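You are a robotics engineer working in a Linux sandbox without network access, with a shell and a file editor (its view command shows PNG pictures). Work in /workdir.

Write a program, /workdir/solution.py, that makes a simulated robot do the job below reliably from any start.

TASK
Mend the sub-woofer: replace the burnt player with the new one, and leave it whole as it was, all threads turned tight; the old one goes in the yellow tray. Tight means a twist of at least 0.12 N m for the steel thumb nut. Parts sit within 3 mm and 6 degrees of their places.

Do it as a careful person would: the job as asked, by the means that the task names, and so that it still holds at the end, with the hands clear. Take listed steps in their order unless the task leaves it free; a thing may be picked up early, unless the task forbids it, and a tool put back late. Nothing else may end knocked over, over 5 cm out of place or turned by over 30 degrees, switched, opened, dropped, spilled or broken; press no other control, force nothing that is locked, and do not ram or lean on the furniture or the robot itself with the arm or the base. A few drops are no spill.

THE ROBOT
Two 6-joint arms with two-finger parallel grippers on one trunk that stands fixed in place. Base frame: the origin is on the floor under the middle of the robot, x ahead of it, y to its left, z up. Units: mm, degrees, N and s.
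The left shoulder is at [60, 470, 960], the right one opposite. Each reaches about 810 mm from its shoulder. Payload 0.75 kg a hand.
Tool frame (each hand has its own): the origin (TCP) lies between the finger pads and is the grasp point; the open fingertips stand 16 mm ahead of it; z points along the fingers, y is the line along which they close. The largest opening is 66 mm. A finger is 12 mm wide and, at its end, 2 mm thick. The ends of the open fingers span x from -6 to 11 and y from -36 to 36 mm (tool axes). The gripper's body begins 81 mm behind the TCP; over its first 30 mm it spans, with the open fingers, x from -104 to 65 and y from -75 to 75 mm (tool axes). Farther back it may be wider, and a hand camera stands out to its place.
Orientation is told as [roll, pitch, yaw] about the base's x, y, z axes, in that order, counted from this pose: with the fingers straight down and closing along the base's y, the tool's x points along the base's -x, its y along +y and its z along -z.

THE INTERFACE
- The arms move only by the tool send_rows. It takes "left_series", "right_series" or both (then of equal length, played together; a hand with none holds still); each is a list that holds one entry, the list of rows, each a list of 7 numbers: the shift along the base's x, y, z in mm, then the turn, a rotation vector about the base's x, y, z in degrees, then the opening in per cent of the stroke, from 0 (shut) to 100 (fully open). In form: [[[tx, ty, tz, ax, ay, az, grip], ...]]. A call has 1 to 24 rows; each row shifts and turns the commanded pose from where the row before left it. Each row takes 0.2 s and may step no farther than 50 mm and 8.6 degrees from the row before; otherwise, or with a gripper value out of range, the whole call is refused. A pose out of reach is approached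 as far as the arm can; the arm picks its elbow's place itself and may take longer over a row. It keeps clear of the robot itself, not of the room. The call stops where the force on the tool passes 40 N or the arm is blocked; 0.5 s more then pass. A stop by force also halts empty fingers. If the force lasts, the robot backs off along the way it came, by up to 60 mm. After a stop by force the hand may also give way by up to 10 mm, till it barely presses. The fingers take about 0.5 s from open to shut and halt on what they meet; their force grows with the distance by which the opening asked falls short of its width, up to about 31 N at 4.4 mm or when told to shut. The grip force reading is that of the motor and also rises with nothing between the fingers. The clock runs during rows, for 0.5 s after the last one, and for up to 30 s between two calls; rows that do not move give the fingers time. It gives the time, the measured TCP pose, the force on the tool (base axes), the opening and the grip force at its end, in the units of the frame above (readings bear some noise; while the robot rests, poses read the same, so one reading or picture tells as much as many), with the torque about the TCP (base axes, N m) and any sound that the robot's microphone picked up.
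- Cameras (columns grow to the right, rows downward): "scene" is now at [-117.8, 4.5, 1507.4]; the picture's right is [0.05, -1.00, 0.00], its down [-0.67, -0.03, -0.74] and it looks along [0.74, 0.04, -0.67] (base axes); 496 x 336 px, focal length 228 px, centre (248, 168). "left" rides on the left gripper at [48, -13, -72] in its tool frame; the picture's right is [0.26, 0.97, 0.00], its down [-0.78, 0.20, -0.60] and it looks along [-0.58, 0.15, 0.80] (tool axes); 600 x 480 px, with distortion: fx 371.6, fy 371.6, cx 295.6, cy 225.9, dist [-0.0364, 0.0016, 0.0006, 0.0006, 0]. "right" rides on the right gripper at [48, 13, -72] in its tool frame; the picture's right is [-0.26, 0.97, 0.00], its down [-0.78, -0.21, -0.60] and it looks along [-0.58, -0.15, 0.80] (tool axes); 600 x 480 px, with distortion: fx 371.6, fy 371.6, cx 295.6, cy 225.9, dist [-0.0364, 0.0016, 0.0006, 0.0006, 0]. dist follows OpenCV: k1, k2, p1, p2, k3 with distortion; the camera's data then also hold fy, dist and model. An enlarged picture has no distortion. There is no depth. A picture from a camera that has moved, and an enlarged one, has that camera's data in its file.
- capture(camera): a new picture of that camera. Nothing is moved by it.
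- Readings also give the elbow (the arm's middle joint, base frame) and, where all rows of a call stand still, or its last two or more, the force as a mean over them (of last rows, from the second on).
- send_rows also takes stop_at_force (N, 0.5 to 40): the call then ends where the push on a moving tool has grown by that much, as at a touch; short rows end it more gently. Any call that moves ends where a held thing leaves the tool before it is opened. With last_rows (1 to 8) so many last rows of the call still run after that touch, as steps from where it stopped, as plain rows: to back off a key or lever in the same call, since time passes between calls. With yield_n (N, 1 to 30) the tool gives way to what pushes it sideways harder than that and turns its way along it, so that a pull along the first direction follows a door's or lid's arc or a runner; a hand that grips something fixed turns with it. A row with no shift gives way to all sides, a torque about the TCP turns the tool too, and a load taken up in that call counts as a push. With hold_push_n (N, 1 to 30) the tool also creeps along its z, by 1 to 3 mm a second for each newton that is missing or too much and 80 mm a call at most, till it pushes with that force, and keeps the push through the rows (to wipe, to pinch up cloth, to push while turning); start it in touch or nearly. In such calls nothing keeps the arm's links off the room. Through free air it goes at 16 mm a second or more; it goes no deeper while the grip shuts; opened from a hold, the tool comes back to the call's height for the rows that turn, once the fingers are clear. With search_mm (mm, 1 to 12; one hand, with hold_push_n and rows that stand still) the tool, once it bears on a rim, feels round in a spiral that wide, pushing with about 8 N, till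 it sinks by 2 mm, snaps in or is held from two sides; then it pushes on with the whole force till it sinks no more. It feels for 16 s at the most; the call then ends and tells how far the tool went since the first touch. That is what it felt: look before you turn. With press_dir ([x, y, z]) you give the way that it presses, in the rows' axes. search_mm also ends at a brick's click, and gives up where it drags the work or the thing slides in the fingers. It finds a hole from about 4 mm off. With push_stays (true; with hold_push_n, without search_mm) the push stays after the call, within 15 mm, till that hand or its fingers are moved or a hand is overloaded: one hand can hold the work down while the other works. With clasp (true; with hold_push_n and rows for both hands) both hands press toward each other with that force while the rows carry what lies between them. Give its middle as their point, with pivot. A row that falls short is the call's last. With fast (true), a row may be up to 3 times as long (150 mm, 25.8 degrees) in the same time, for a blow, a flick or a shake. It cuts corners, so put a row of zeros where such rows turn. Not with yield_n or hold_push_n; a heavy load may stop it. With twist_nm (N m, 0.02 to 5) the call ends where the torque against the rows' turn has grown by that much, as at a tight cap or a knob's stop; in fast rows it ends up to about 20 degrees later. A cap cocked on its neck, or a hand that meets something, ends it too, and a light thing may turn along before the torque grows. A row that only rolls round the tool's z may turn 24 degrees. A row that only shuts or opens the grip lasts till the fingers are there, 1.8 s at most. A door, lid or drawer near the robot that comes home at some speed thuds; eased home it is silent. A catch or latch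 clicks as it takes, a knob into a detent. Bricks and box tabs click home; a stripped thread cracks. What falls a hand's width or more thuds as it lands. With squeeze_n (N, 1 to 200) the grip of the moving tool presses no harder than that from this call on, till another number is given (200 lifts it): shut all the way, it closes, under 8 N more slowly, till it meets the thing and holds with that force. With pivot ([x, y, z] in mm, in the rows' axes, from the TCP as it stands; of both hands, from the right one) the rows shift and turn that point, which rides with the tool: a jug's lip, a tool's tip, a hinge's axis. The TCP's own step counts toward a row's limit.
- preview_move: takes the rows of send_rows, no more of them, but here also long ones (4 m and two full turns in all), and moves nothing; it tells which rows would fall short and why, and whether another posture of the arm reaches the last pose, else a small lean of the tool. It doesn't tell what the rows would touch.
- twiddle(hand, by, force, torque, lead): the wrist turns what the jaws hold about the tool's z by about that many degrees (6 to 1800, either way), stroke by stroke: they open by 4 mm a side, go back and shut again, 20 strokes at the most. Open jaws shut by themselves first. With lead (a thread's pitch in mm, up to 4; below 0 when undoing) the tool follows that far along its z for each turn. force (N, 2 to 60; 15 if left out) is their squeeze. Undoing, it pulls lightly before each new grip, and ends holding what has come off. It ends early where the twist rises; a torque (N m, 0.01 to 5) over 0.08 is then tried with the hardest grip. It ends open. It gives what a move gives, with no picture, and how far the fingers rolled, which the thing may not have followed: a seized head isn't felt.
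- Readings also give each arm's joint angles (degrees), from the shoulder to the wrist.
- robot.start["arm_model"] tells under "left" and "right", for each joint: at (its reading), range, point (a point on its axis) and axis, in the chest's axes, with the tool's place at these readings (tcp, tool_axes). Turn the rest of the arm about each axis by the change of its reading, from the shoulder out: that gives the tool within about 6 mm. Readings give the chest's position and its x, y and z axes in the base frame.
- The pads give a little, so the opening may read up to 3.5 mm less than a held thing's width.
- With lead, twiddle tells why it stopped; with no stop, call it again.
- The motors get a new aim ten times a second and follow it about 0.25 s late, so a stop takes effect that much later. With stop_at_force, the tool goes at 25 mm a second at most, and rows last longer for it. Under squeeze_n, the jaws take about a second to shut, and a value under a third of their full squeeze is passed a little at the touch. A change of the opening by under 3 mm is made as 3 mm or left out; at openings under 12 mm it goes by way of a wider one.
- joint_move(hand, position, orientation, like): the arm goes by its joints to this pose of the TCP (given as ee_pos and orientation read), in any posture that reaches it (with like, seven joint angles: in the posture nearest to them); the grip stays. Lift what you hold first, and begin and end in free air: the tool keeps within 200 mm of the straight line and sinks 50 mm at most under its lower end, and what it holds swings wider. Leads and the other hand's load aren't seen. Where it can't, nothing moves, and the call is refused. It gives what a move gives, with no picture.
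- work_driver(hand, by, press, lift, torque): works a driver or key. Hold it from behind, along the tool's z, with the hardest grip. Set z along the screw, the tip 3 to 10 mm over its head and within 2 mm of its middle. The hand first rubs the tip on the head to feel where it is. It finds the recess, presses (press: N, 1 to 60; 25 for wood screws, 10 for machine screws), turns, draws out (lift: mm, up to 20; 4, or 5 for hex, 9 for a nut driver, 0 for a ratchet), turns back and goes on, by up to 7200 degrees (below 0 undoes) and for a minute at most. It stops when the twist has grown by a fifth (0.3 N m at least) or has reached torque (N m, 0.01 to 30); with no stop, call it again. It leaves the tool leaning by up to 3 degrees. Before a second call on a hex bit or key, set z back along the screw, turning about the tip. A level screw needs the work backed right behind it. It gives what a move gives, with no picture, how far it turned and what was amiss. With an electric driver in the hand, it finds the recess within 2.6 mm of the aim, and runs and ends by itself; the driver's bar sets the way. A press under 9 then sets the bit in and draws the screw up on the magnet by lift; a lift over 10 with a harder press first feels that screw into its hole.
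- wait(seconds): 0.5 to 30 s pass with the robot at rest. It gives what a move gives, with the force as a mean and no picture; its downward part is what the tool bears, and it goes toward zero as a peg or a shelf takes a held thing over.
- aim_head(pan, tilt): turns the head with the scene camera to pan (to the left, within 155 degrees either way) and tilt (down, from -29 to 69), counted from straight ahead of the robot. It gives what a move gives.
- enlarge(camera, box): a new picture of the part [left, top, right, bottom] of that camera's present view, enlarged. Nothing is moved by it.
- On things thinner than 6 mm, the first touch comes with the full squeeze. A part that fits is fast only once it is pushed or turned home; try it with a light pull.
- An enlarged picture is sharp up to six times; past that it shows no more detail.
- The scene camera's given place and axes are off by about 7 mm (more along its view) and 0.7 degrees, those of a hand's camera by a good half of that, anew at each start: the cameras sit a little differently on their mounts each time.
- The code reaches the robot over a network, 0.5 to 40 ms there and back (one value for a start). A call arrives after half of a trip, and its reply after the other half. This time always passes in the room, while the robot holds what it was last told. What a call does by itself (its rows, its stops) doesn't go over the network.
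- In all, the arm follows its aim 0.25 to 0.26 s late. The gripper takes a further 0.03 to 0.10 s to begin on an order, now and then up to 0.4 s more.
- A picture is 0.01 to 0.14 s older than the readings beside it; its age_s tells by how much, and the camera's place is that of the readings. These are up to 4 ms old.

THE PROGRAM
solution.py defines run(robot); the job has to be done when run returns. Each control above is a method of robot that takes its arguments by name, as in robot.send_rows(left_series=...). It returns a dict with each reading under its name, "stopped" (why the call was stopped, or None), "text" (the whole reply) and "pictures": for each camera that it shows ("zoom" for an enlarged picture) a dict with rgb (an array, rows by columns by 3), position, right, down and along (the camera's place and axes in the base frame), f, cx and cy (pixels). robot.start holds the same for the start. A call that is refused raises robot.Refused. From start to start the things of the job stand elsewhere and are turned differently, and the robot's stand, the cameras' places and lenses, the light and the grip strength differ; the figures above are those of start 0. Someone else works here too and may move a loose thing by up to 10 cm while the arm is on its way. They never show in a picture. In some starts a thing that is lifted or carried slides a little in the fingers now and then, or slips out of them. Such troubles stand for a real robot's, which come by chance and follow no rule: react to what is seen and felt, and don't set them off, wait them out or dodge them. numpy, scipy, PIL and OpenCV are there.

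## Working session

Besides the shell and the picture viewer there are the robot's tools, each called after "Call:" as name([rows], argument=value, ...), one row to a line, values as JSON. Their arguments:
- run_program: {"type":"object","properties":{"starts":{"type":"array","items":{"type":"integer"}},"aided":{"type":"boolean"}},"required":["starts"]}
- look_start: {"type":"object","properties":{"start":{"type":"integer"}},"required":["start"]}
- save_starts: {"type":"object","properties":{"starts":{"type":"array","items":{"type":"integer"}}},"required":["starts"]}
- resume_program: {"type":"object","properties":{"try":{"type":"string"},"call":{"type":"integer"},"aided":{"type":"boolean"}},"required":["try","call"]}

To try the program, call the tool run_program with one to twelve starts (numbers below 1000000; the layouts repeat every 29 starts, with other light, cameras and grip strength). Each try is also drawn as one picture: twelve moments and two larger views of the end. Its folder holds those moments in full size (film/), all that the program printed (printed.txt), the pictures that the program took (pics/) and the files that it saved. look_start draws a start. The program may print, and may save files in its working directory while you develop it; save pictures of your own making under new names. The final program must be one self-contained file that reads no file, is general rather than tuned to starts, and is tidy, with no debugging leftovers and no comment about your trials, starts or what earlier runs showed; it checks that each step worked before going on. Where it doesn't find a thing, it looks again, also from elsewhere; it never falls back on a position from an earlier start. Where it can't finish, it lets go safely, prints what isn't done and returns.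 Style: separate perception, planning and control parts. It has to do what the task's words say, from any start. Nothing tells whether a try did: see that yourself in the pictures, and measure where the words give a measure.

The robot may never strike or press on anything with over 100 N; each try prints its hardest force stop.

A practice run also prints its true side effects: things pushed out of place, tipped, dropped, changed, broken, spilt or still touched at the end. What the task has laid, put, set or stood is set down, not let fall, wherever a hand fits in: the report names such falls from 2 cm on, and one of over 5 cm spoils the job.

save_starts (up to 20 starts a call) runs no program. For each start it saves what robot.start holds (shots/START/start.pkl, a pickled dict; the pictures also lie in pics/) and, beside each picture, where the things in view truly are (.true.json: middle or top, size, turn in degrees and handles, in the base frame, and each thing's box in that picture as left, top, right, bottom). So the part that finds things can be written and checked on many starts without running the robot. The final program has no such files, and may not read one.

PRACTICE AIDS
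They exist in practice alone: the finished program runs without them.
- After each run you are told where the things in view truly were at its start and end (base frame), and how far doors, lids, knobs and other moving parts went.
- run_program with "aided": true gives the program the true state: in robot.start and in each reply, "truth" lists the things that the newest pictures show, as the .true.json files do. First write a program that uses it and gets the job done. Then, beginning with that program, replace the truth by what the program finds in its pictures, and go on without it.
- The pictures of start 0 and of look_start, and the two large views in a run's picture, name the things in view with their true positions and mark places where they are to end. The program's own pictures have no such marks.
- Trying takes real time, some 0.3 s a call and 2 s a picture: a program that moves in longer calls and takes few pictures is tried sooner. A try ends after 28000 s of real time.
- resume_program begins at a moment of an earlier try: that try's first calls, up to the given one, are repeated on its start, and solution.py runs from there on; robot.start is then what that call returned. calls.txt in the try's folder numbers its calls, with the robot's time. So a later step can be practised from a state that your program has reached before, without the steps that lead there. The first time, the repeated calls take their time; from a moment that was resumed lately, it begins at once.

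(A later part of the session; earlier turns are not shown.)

```bash
cd /workdir && wc -l src/* && cat src/g_plan.py
```

```text
    96 src/a_geometry.py
   366 src/b_vision.py
   132 src/c_shapes.py
   127 src/d_world.py
   141 src/e_model.py
    50 src/f_ground.py
   288 src/g_plan.py
   283 src/h_hand.py
   253 src/i_eyes.py
   257 src/j_skills.py
   183 src/k_job.py
  2176 total
# ======================================================================================
# Planning
# ======================================================================================

CRUISE = 180.  # the height over the table that fingers and loads keep on their way
LEAST_SLACK, EASY_SLACK = 16., 55.  # an arm that is nearly stretched moves in jerks and misreads forces
STAND_FRONT = 256.  # the x behind which a lowered gripper meets the robot's own stand
LEANS = np.arange(-50, 51, 10)
FIT_FORCE, CABINET_WEIGHT = 25., 17.  # N


class Relief:
    """A map of heights over the table, to tell where hands and parts have room."""

    def __init__(self, bench, but=None, booked=()):
        self.table = bench.table
        self.heights = bench.ground.copy()
        for shape, T in [(thing.shape, thing.pose) for thing in bench.resting(but)] + list(booked):
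            for corners in shape.corners:
                corners, patch = apply(T, corners), np.zeros_like(self.heights)
                cv2.fillConvexPoly(patch, cv2.convexHull(map_cells(corners)), corners[:, 2].max() - self.table)
                np.maximum(self.heights, patch, out=self.heights)
        self._grown = {0: self.heights}

    def top(self, points, margin=0):
        """The greatest height within the margin of each point."""
        if margin not in self._grown:
            self._grown[margin] = cv2.dilate(self.heights, disc(margin))
        cells = map_cells(points)
        return self._grown[margin][cells[..., 1], cells[..., 0]]

    def has_room(self, part, poses, margin, level=0.):
        outline = grid(*[np.linspace(-half, half, int(half / 5) + 2) for half in part.half], [0])
        if not part.period:
            outline, margin = np.zeros((1, 3)), margin + part.half[0]
        heights = self.top(spread_out(poses, outline), margin)
        return (np.abs(heights - level) < 1).all(-1)

    def clears(self, arm, tools, opening, margin):
        """Which of the tool poses leave fingers, gripper and forearm clear of everything."""
        fingers, body = hand_points(opening)
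        wrist = arm.wrist(tools)[:, None]
        forearm = wrist + unit(arm.shoulder - wrist) * np.arange(0, 241, 40)[:, None]
        free = np.ones(len(tools), bool)
        for points, around, above in ((spread_out(tools, fingers), margin / 5, -4),
                                      (spread_out(tools, body), margin, 6), (forearm, 35, 35)):
            free &= (points[..., 2] - self.table - self.top(points, around) > above).all(-1)
        return free


def hand_points(opening):
    """Points on the fingers, and on the rail, the cameras and the wrist behind them (tool frame)."""
    fingers = np.array([(x, side * (opening / 2 + y), TIP - h)
                        for h in (0, 6, 13, 21, 30, 42, 55, 70, 85) for side in (-1, 1)
                        for x, y in ((-2.6 - .36 * h, 0), (7.2 + .2 * h, 0), (7.2 + .2 * h, 2 + .44 * h))])
    return fingers, np.r_[grid((-32, 0, 32), np.linspace(-75, 75, 9), (-81, -105)),
                          grid((-16, 16), np.linspace(-1, 1, 7) * (opening / 2 + 42), [-68]),
                          grid((-104, -85, -66, -48, 48, 65), (-28, 0, 28), (-81, -105, -130)),
                          grid((-36, 36), (-36, 36), (-130, -160, -190, -225))]


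def spread_out(poses, points):
    return np.einsum("nij,pj->npi", poses[:, :3, :3], points, optimize=True) + poses[:, None, :3, 3]


def grasps(part, leans=(0,)):
    """The tool's poses on a part, and how far each leans about the closing line."""
    choices = grid(part.closings, leans)
    poses = [shift(*part.hold) @ shift(z=4 * np.cos(np.radians(lean)) + 5 * abs(np.sin(np.radians(lean))))
             @ spin(closing) @ pose(FINGERS_DOWN @ turn((0, lean, 0))) @ shift(-1.5, 0, 4 - TIP)
             for closing, lean in choices]
    return np.array(poses), np.abs(choices[:, 1])


def within_reach(arm, tool, spare=8.):
    """The tool's pose, leaned about the fingertips as far as the arm needs to get there."""
    tip = shift(*apply(tool, TIP * UP))
    lean = tip @ pose(turn(.5 * np.cross(arm.outward(tip[:3, 3]), UP))) @ inv(tip)
    for _ in range(140):
        if arm.slack(tool) >= spare:
            break
        tool = lean @ tool
    return tool


def leaning(arm, place, roll, lean, aside=0.):
    """The turn of a tool at a place: rolled from facing outward, then leaned outward or aside from that."""
    axis = turn(aside * UP) @ np.cross(arm.outward(place), UP)
    return turn(lean * axis) @ turn((arm.bearing(place) + roll) * UP) @ FINGERS_DOWN


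def viewpoint(arm, mount, target, distance, roll=0., lean=0.):
    """A tool pose from which the hand's camera has the target in plain view."""
    sight = mount[:3, :3] @ unit((0, -.24, 1))
    for lean in np.arange(lean, 75, 2):
        R = leaning(arm, target, roll, lean)
        tool = pose(R, target - R @ (mount[:3, 3] + distance * sight))
        if arm.slack(tool) > 20:
            break
    return tool


def route(arm, start, goal, height):
    """Tool poses that lead up to the height, across, and down to the goal, a row apart."""
    def describe(tool):
        lean = turn(-arm.bearing(tool[:3, 3]) * UP) @ np.cross(-UP, tool[:3, 2])
        return np.r_[tool[:3, 3], unit(lean) * (180 - tilt(tool)), arm.roll(tool)]

    def build(state):
        return pose(turn(arm.bearing(state[:3]) * UP) @ turn(state[3:6]) @ turn(state[6] * UP) @ FINGERS_DOWN, state[:3])

    corners = np.array([describe(start)] * 2 + [describe(goal)] * 2)
    corners[1:3, 2] = np.maximum(corners[1:3, 2], height)
    poses = []
    for here, there, pace in zip(corners, corners[1:], (20, 30, 20)):
        change = there - here
        count = int(np.ceil(max(norm(change[:3]) / pace, norm(change[3:]) / 6)))
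        poses += [within_reach(arm, build(here + change * (k + 1) / count)) for k in range(count)]
        poses += poses[-1:]
    return poses


class Leg:
    """One pick and place: which arm takes the part, as standing how, by which grasp, to where."""

    def __init__(self, side, stance, grasp, target, last):
        self.side, self.stance, self.grasp, self.target, self.last = side, stance, grasp, target, last


class Planner:
    def __init__(self, bench, arms):
        self.bench, self.arms = bench, arms
        self.sides = list(arms)
        self.worker = None  # the arm that takes the sub-woofer apart
        self.booked = {}  # the parking place of each part
        self.shunned = []  # tool poses at which a grasp has failed

    def costs(self, part, poses, relief, spare=0., leans=LEANS):
        """What it costs to hold a part at each pose, by arm and grasp; infinite where it can't be."""
        holds, leans = grasps(part, leans)
        tools = np.asarray(poses).reshape(-1, 1, 4, 4) @ holds
        failures = sum((np.abs(tools - tool)[..., :3, :] < (.1, .1, .1, 8)).all((-1, -2)) for tool in self.shunned)
        costs = np.full((len(tools), len(self.arms), len(holds)), np.inf)
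        for index, arm in enumerate(self.arms.values()):
            roll, slack = np.abs(arm.roll(tools)), arm.slack(shift(z=part.depth + 15) @ tools)
            near = np.linalg.norm((arm.wrist(tools) - arm.shoulder)[..., :2], axis=-1)
            fine = (slack > LEAST_SLACK + spare) & (roll < 135 - spare) & (near > 215 + spare)
            fine &= tools[..., 0, 3] - 80 * tools[..., 0, 2] > STAND_FRONT + spare
            fine &= np.abs(arm.bend(shift(z=100) @ tools) - 65) < 45
            if fine.any():
                fine[fine] = relief.clears(arm, tools[fine], part.gape, 10 + spare)
            price = leans + (roll / 30) ** 2 + np.maximum(EASY_SLACK - slack, 0) + 50 * failures
            costs[:, index] = np.where(fine, price, np.inf)
        return costs

    def stances(self, part):
        """Turns of a part that don't matter, or that the closing fingers will give it, and their costs."""
        if part.seated:
            return [(np.eye(4), 0)]
        if not part.period:
            return [(spin(angle), abs(angle) / 3) for angle in range(-90, 90, 15)]
        if not part.plumb:
            middle = shift(z=part.height * 2 / 3)
            return [(middle @ spin(swing) @ pose(turn((rock, 0, 0))) @ inv(middle), 8 * abs(rock) + 5 * abs(swing))
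                    for rock, swing in grid((0, -8, 8, -16, 16, -24, 24), (0, -15, 15))]
        return [(np.eye(4), 0)]

    def booked_relief(self, part):
        return Relief(self.bench, part, [(other.shape, T) for other, T in self.booked.items() if other is not part])

    def free_spots(self, part, headings, margin, pitch=15):
        """The poses on the bare table where a part has room, also from the places booked for others."""
        relief = self.booked_relief(part)
        places = grid(np.arange(*MAP_X, pitch), np.arange(*MAP_Y, pitch), [self.bench.table])
        places = places[relief.top(places, margin) == 0]
        poses = np.array([shift(*place) @ spin(angle) for place in places for angle in headings]).reshape(-1, 4, 4)
        return poses[relief.has_room(part, poses, margin)]

    def leg(self, part, goals, prices=0., held_by=None):
        """The first leg of the cheapest way to one of the goals, if need be by way of the table."""
        relief, goals = Relief(self.bench, part), np.reshape(goals, (-1, 4, 4))
        turns, turn_costs = map(np.array, zip(*self.stances(part)))
        take, direct = (np.minimum(self.costs(part, poses, relief), self.costs(part, poses, relief, -6) + 60)
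                        + np.reshape(extra, (-1, 1, 1)) for poses, extra in ((part.pose @ turns, turn_costs), (goals, prices)))
        holds, leans = grasps(part, LEANS)
        if part.plumb:
            direct[..., leans > 0] = np.inf
            take[..., (leans > 0) & part.seated] = np.inf
        if held_by:
            take[:] = np.inf
            take[0, self.sides.index(held_by), np.argmin([norm(rotvec(part.gripped @ hold)) for hold in holds])] = 0
        put, targets = direct, goals
        for bearable, margin, spare, pitch in ((120, 25, 8, 25), (500, 13, 0, 15)):
            if len(goals) and (take.min(0) + put.min(0)).min() > bearable:
                spots = self.free_spots(part, range(0, 360, 20 if part.period else 45), margin, pitch)
                stop, targets = self.costs(part, spots, relief, spare), np.r_[goals, spots]
                for _ in range(2):
                    put = np.r_[direct, stop + (stop + put.min(0)).min((1, 2), keepdims=True) + 80]
        total = take.min(0) + put.min(0, initial=np.inf)
        if not np.isfinite(total.min()):
            raise Mishap(f"no way was found to move the {part.name}")
        arm, grasp = np.unravel_index(total.argmin(), total.shape)
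        target = put[:, arm, grasp].argmin()
        return Leg(self.sides[arm], turns[take[:, arm, grasp].argmin()], holds[grasp], targets[target], target < len(goals))

    def book(self, part, cramped=True):
        """Books a place on the table for a seated part, near its seat and well clear of other things."""
        relief = self.booked_relief(part)
        seat = self.bench.woofer.pose @ part.seat
        tools = shift(z=part.depth + 15) @ seat @ grasps(part)[0]
        usable = np.array([(arm.slack(tools) > LEAST_SLACK) & (abs(arm.roll(tools)) < 125) & (side == self.worker)
                           for side, arm in self.arms.items()])
        for margin, spare, pitch in ((26, 12, 15), (20, 8, 15), (13, 2, 10), (10, -2, 7.5))[:4 if cramped else 2]:
            spots = self.free_spots(part, heading(seat) + np.arange(-120, 121, 2 * pitch), margin, pitch)
            costs = np.where(usable, self.costs(part, spots, relief, spare, [0]), np.inf).min((1, 2))
            costs += [norm(gap(spot, seat)) / 5 + max(STAND_FRONT + 80 - apply(spot, part.hold)[0], 0) / 2 for spot in spots]
            if np.isfinite(costs).any():
                self.booked[part] = spots[costs.argmin()]
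                return self.booked[part]
        raise NoRoom(f"there is no room on the table for the {part.name}")

    def slide_is_free(self, goals, margin):
        woofer, relief = self.bench.woofer, Relief(self.bench, self.bench.woofer)
        free = relief.has_room(woofer, goals, margin)
        for share in (.3, .6):
            free &= relief.has_room(woofer, share * goals + (1 - share) * woofer.pose, 0)
        return free

    def working_place(self, wanted):
        """The nearest place for the sub-woofer where the arm with more room reaches every part
        upright and with the slack wanted, and that leaves room for the face panel."""
        bench, box = self.bench, self.bench.woofer.pose
        if self.worker is None:
            spots = self.free_spots(bench.frame, (0, 90), 30) @ grasps(bench.frame)[0][0]
            self.worker = max(self.arms, key=lambda side: np.sum(self.arms[side].slack(spots) > 30))
        tools = np.array([shift(z=part.depth + 15) @ part.seat @ grasps(part)[0][0]
                          for part in (bench.panel, bench.frame, *bench.knobs, *bench.nuts)])
        steps = sorted(grid(np.arange(-200, 201, 5), np.arange(-200, 201, 5)), key=norm)
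        places = np.array([shift(*step) @ box for step in steps])
        slack = self.arms[self.worker].slack(places[:, None] @ tools).min(1)
        if slack[0] > max(wanted - 15, LEAST_SLACK + 4):
            places = places[:1]
        else:
            places = places[np.abs(slack - wanted) < 3]
            places = places[self.slide_is_free(places, 18)]
        for place in places[:25:8]:
            with bench.woofer.supposed_at(place), suppress(NoRoom):
                self.book(bench.panel, cramped=wanted < 2 * LEAST_SLACK)
                self.booked[bench.woofer] = place
                return place
        raise NoRoom("the sub-woofer can't be brought within reach")

    def slide(self, goal):
        """The arm and the grasp on the port's ring by which to slide the sub-woofer to the goal."""
        woofer = self.bench.woofer
        costs = self.costs(woofer, [woofer.pose], Relief(self.bench))[0] \
            + self.costs(woofer, [goal], Relief(self.bench, woofer))[0]
        if not np.isfinite(costs.min()):
            raise Mishap("the sub-woofer is out of reach")
        arm, grasp = np.unravel_index(costs.argmin(), costs.shape)
        return self.sides[arm], grasps(woofer, LEANS)[0][grasp]

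    def steadying(self, arm, part, puller):
        """The pose of shut fingers that best keeps the cabinet from tipping while another tool pulls at a part."""
        if part is self.bench.panel:
            spots = grid(CRADLE[0] + np.arange(-10, 23, 4), [CRADLE[1]], [PANEL_TOP + 1])
        else:
            spots = grid(np.arange(-90, 21, 10), (-60, -15, 0, 15), [PANEL_TOP])
        edges, distances = np.r_[np.eye(2), -np.eye(2)], np.tile(self.bench.panel.half, 2)
        tipping = FIT_FORCE * (distances + edges @ apply(part.seat, part.hold)[:2]) - CABINET_WEIGHT * distances
        tools, costs = [], []
        for spot in spots:
            place = apply(self.bench.woofer.pose, spot)
            for roll, lean, aside in grid((-45, 0, 45), (50, 56, 62), (-25, 25)):
                R = leaning(arm, place, roll - aside, lean, aside)
                lowest = min(grid((-2.6, 7.2), (-2, 2), [TIP]), key=lambda corner: R[2] @ corner)
                tools.append(pose(R, place - R @ lowest))
                costs.append((tipping / (distances + edges @ spot[:2])).max() + lean / 10)
        tools, other = np.array(tools), cKDTree(apply(puller, np.concatenate(hand_points(part.width))))
        swept = np.concatenate([points - back * UP for points in hand_points(0) for back in (0, 40, 80)])
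        room = other.query(spread_out(shift(z=10) @ tools, swept), distance_upper_bound=45)[0].min(1)
        fine = (room > 22) & (arm.slack(tools) > 25) & (arm.bend(tools) > 20)
        fine &= Relief(self.bench).clears(arm, shift(z=2) @ tools, 0, 10)
        if not fine.any():
            raise Mishap("the other hand can't hold the sub-woofer down")
        return tools[np.where(fine, costs + np.maximum(40 - room, 0), np.inf).argmin()]
```

```bash
cd /workdir && cat src/j_skills.py
```

```text
# ======================================================================================
# Control: handling the parts
# ======================================================================================

STROKE_TURN = 44.  # what the fingers can turn a nut by without touching the player
TIGHT = .12  # N m


class Skills:
    def __init__(self, bench, hands, eyes, planner):
        self.bench, self.hands, self.eyes, self.planner = bench, hands, eyes, planner

    def call_hand(self, side):
        for hand in self.hands.values():
            if hand.side != side:
                hand.retire()
        return self.hands[side]

    # ---- picking and placing

    def grasp(self, hand, part, hold):
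        """Shuts the fingers on a part, with the tool at `hold` in the part's frame."""
        over = max(part.height - part.hold[2], 8)
        hand.grip = 100 * part.gape / Hand.STROKE
        hand.travel(shift(z=over + 18) @ part.pose @ hold)
        self.eyes.confirm(hand, part)
        hand.settle(part.pose @ hold, 1.3 if part.period else .8, 1.2)
        hand.set_grip(0)
        if not -2 < hand.opening - part.width < 4:
            hand.set_grip(part.gape)
            raise Lost(part)

    def size_up(self, hand, part, hold):
        """Measures how a part that is still standing sits in the shut fingers."""
        slid = apply(inv(hand.pose) @ part.pose, part.hold) - apply(inv(hold), part.hold)
        part.gripped = self.eyes.check_load(hand, part, shift(slid[0], 0, slid[2]) @ inv(hold), standing=True)

    def lift(self, hand, part, height):
        """Draws the grasped part straight up by a height, and takes it along."""
        if height > 0 and not hand.pull(height, 16, 3.5):
            raise Mishap(f"the {part.name} does not come off")
        if hand.opening < part.width - 4:
            raise Lost(part)
        part.place(hand.pose @ part.gripped, hand)
        hand.load = part
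        hand.rise(15)

    def unplug(self, hand, part, hold):
        """Pulls a push fit off. If the cabinet starts to come along, the other hand holds it down."""
        self.grasp(hand, part, hold)
        self.size_up(hand, part, hold)
        start = hand.pose
        if not hand.pull(6, 34):
            with self.held_down(hand, part):
                if not hand.pull(6, 36, 6):
                    raise Mishap(f"the {part.name} does not come off")
                hand.ease()
        self.lift(hand, part, part.depth + 1 + hand.miss(start)[2])

    @contextmanager
    def held_down(self, puller, part):
        helper = next(hand for hand in self.hands.values() if hand is not puller)
        spot = self.planner.steadying(helper.arm, part, puller.pose)
        near, far = shift(z=10) @ spot, shift(z=10) @ spot @ shift(z=-110)
        helper.grip = 0.
        helper.travel(far)
        try:
            helper.glide(near)
            helper.free_lag = gap(helper.aim, helper.read)
            if abs(helper.sink(spot)) > 5:
                raise Mishap("the sub-woofer's top was not felt")
            helper.bear_down(28)
            yield
        finally:
            helper.ease()
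            helper.glide(near)
            helper.glide(far)
            helper.grip = 100.
            helper.retire()

    def offer(self, hand, base, target, depth=0., aside=(0, 0)):
        """Lowers the load onto a target that rides on `base`; gives how high over it the load stopped."""
        part = hand.load
        relative = inv(base.pose) @ target if base else None
        hand.travel(shift(z=depth + 22) @ target @ inv(part.local))
        part.local = self.eyes.check_load(hand, part, part.gripped)
        if base:
            if part is not self.bench.panel and base is not self.bench.tray:
                self.eyes.confirm(hand, base)
            target = base.pose @ relative
        goal = target @ inv(part.local) @ shift(*aside)
        hand.settle(shift(z=depth + 5) @ goal, .4 if depth and base is self.bench.woofer else 1.5, 2)
        return hand.sink(goal, steer_above=depth - 2)

    def mate(self, part, places, depth, play):
        """Lowers a part onto its mates till it is within `play` of one of its places; gives the hand."""
        woofer = self.bench.woofer
        hand, target = self.bring(part, lambda: woofer.pose @ np.array(places))
        place = inv(woofer.pose) @ target
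        for aside in ((0, 0), (0, 0), (1.5, 0), (-1.5, 0), (0, 1.2), (0, -1.2))[:4 if part.period else 6]:
            if self.offer(hand, woofer, woofer.pose @ place, depth, aside) < play:
                return hand
            hand.rise(depth + 5)
        self.put_aside(part)
        raise Mishap(f"the {part.name} does not go into its place")

    def push_home(self, hand, part, spot):
        """Presses on a spot of a part with the shut fingertips; tells whether it is home."""
        tools = part.pose @ grasps(part)[0]
        goal = pose(tools[np.abs(hand.arm.roll(tools)).argmin(), :3, :3], apply(part.pose, spot)) @ shift(-2, 0, -TIP)
        hand.grip = 0.
        hand.travel(shift(z=20) @ goal)
        hand.settle(shift(z=6) @ goal, 1.5, 2)
        hand.sink(goal)
        home = hand.press(33) or hand.miss(goal)[2] > -1
        hand.rise(25)
        return home

    def let_go(self, hand, part):
        hand.set_grip(part.gape)
        hand.rise(max(part.height - part.hold[2], 8) + 20)

    def release(self, hand, carrier=None):
        part = hand.load
        hand.ease(0)
        part.place(level(part.pose), carrier)
        hand.load = None
        self.let_go(hand, part)

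    def bring(self, part, goals, prices=0., loosen=None):
        """Gets a part into a hand that can put it at one of the goals(); gives the hand and that goal."""
        for _ in range(4):
            holder = next((hand for hand in self.hands.values() if hand.load is part), None)
            leg = self.planner.leg(part, goals(), prices, holder and holder.side)
            hand = self.call_hand(leg.side)
            if not holder:
                if part.carrier is None:
                    self.eyes.locate(hand, part)
                    leg = self.planner.leg(part, goals(), prices)
                    hand = self.call_hand(leg.side)
                if part.seated and loosen:
                    loosen(hand, part, leg.grasp)
                else:
                    self.planner.shunned.append(part.pose @ leg.stance @ leg.grasp)
                    self.grasp(hand, part, leg.stance @ leg.grasp)
                    self.planner.shunned.pop()
                    part.local = part.local @ leg.stance
                    self.size_up(hand, part, leg.grasp)
                    self.lift(hand, part, part.depth + 1 if part.seated else 5)
                leg = self.planner.leg(part, goals(), prices, hand.side)
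            if leg.last:
                return hand, leg.target
            self.set_down(hand, None, leg.target)
        raise Mishap(f"the {part.name} could not be passed on")

    def set_down(self, hand, base, target):
        part = hand.load
        if abs(self.offer(hand, base, target, base.height if base is self.bench.tray else 0)) > 7.5:
            raise Mishap(f"the place for the {part.name} is not free")
        self.release(hand, base if base is self.bench.woofer else None)
        self.eyes.confirm(hand, part)

    def put_aside(self, part):
        """Sets a held part down on the nearest free place of the table."""
        spots = self.planner.free_spots(part, range(0, 360, 20), 15, 20)
        hand, spot = self.bring(part, lambda: spots, [norm(gap(spot, part.pose)[:2]) / 10 for spot in spots])
        self.set_down(hand, None, spot)

    # ---- the sub-woofer as a whole

    def slide(self, goal):
        """Slides the closed sub-woofer over the table by the ring of its port."""
        woofer = self.bench.woofer
        side, hold = self.planner.slide(goal)
        hand = self.call_hand(side)
        self.grasp(hand, woofer, hold)
        hold = inv(woofer.pose) @ hand.pose
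        try:
            hand.ease()
            hand.drag(goal @ hold)
            hand.ease()
        finally:
            self.eyes.calibration.move_box(hand.pose @ inv(hold))
        hand.set_grip(woofer.gape)
        hand.rise(35)
        self.eyes.inspect(hand)

    # ---- threads

    @staticmethod
    def on_stud(nut, angle, hold):
        """The tool's pose on a nut that is turned by an angle. The fingertips stay low as the nut rises."""
        return shift(z=-1 - .6 * nut.proud) @ nut.pose @ spin(angle) @ hold

    def spin_nut(self, hand, nut, hold, turns):
        """Turns a nut on its stud, below zero downward; stops early where it gets tight."""
        angle = np.sign(turns) * STROKE_TURN
        for count in range(round(180 * turns / angle)):
            hand.stroke(angle, self.on_stud(nut, angle / 2, hold), 2)
            self.bench.seat(nut, np.clip(nut.proud + THREAD_PITCH * angle / 180, 0, THREAD_LENGTH))
            if hand.opening < nut.width - 4:
                self.grasp(hand, nut, spin(angle / 2) @ hold)
                hand.ease()
            if count % 3 == 2:
                self.eyes.sight(hand)
            if angle < 0 and hand.twist > TIGHT and hand.wind(0, TIGHT) > TIGHT:
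                return self.bench.seat(nut)

    def unscrew(self, hand, nut, hold):
        """Turns a nut till it comes off its stud, and lifts it."""
        self.grasp(hand, nut, spin(STROKE_TURN / 2) @ hold)
        hand.ease()
        self.spin_nut(hand, nut, hold, max((THREAD_LENGTH - nut.proud) / THREAD_PITCH, .25))
        for _ in range(10):
            start = hand.pose
            if hand.pull(3, 9):
                nut.local = shift(z=-hand.miss(start)[2]) @ nut.local @ spin(STROKE_TURN / 2)
                self.size_up(hand, nut, hold)
                return self.lift(hand, nut, nut.depth + 1)
            self.spin_nut(hand, nut, hold, .5)
        raise Mishap(f"the {nut.name} does not come off")

    def start_nut(self, nut):
        """Sets a nut on its stud and turns it till the thread holds; gives the hand and its grasp."""
        places = [shift(z=THREAD_LENGTH) @ nut.seat @ spin(angle - STROKE_TURN / 2) for angle in (0, 180)]
        hand = self.mate(nut, places, nut.depth - THREAD_LENGTH, 2.5)
        hand.load = None
        self.bench.seat(nut, THREAD_LENGTH)
        hold = min(grasps(nut)[0], key=lambda hold: norm(gap(nut.pose @ hold, hand.pose)))
        for _ in range(3):
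            hand.ease()
            self.spin_nut(hand, nut, hold, -2)
            start = hand.pose
            if not hand.pull(3, 8):
                return hand, hold
            hand.sink(start)
            self.bench.seat(nut, THREAD_LENGTH)
        raise Mishap(f"the {nut.name} does not catch its thread")

    def tighten(self, hand, nut, hold):
        """Turns a nut down in small steps till it has taken more than the twist asked for in several strokes.
        The last step of a stroke doesn't count, as a finger may brush the player there."""
        firm = 0
        for count in range(30):
            hand.stroke(-STROKE_TURN, self.on_stud(nut, -STROKE_TURN / 2, hold), shares=())
            twist = 0.
            for _ in range(4):
                twist = max(twist, hand.wind(STROKE_TURN / 5, 1.1 * TIGHT))
                if firm and twist > (2 if firm == 1 else 1.1) * TIGHT:
                    return
            firm += twist > 1.1 * TIGHT
            hand.wind(STROKE_TURN / 5, np.inf)
            if count % 4 == 3:
                self.eyes.sight(hand)
        raise Mishap(f"the {nut.name} does not get tight")
```

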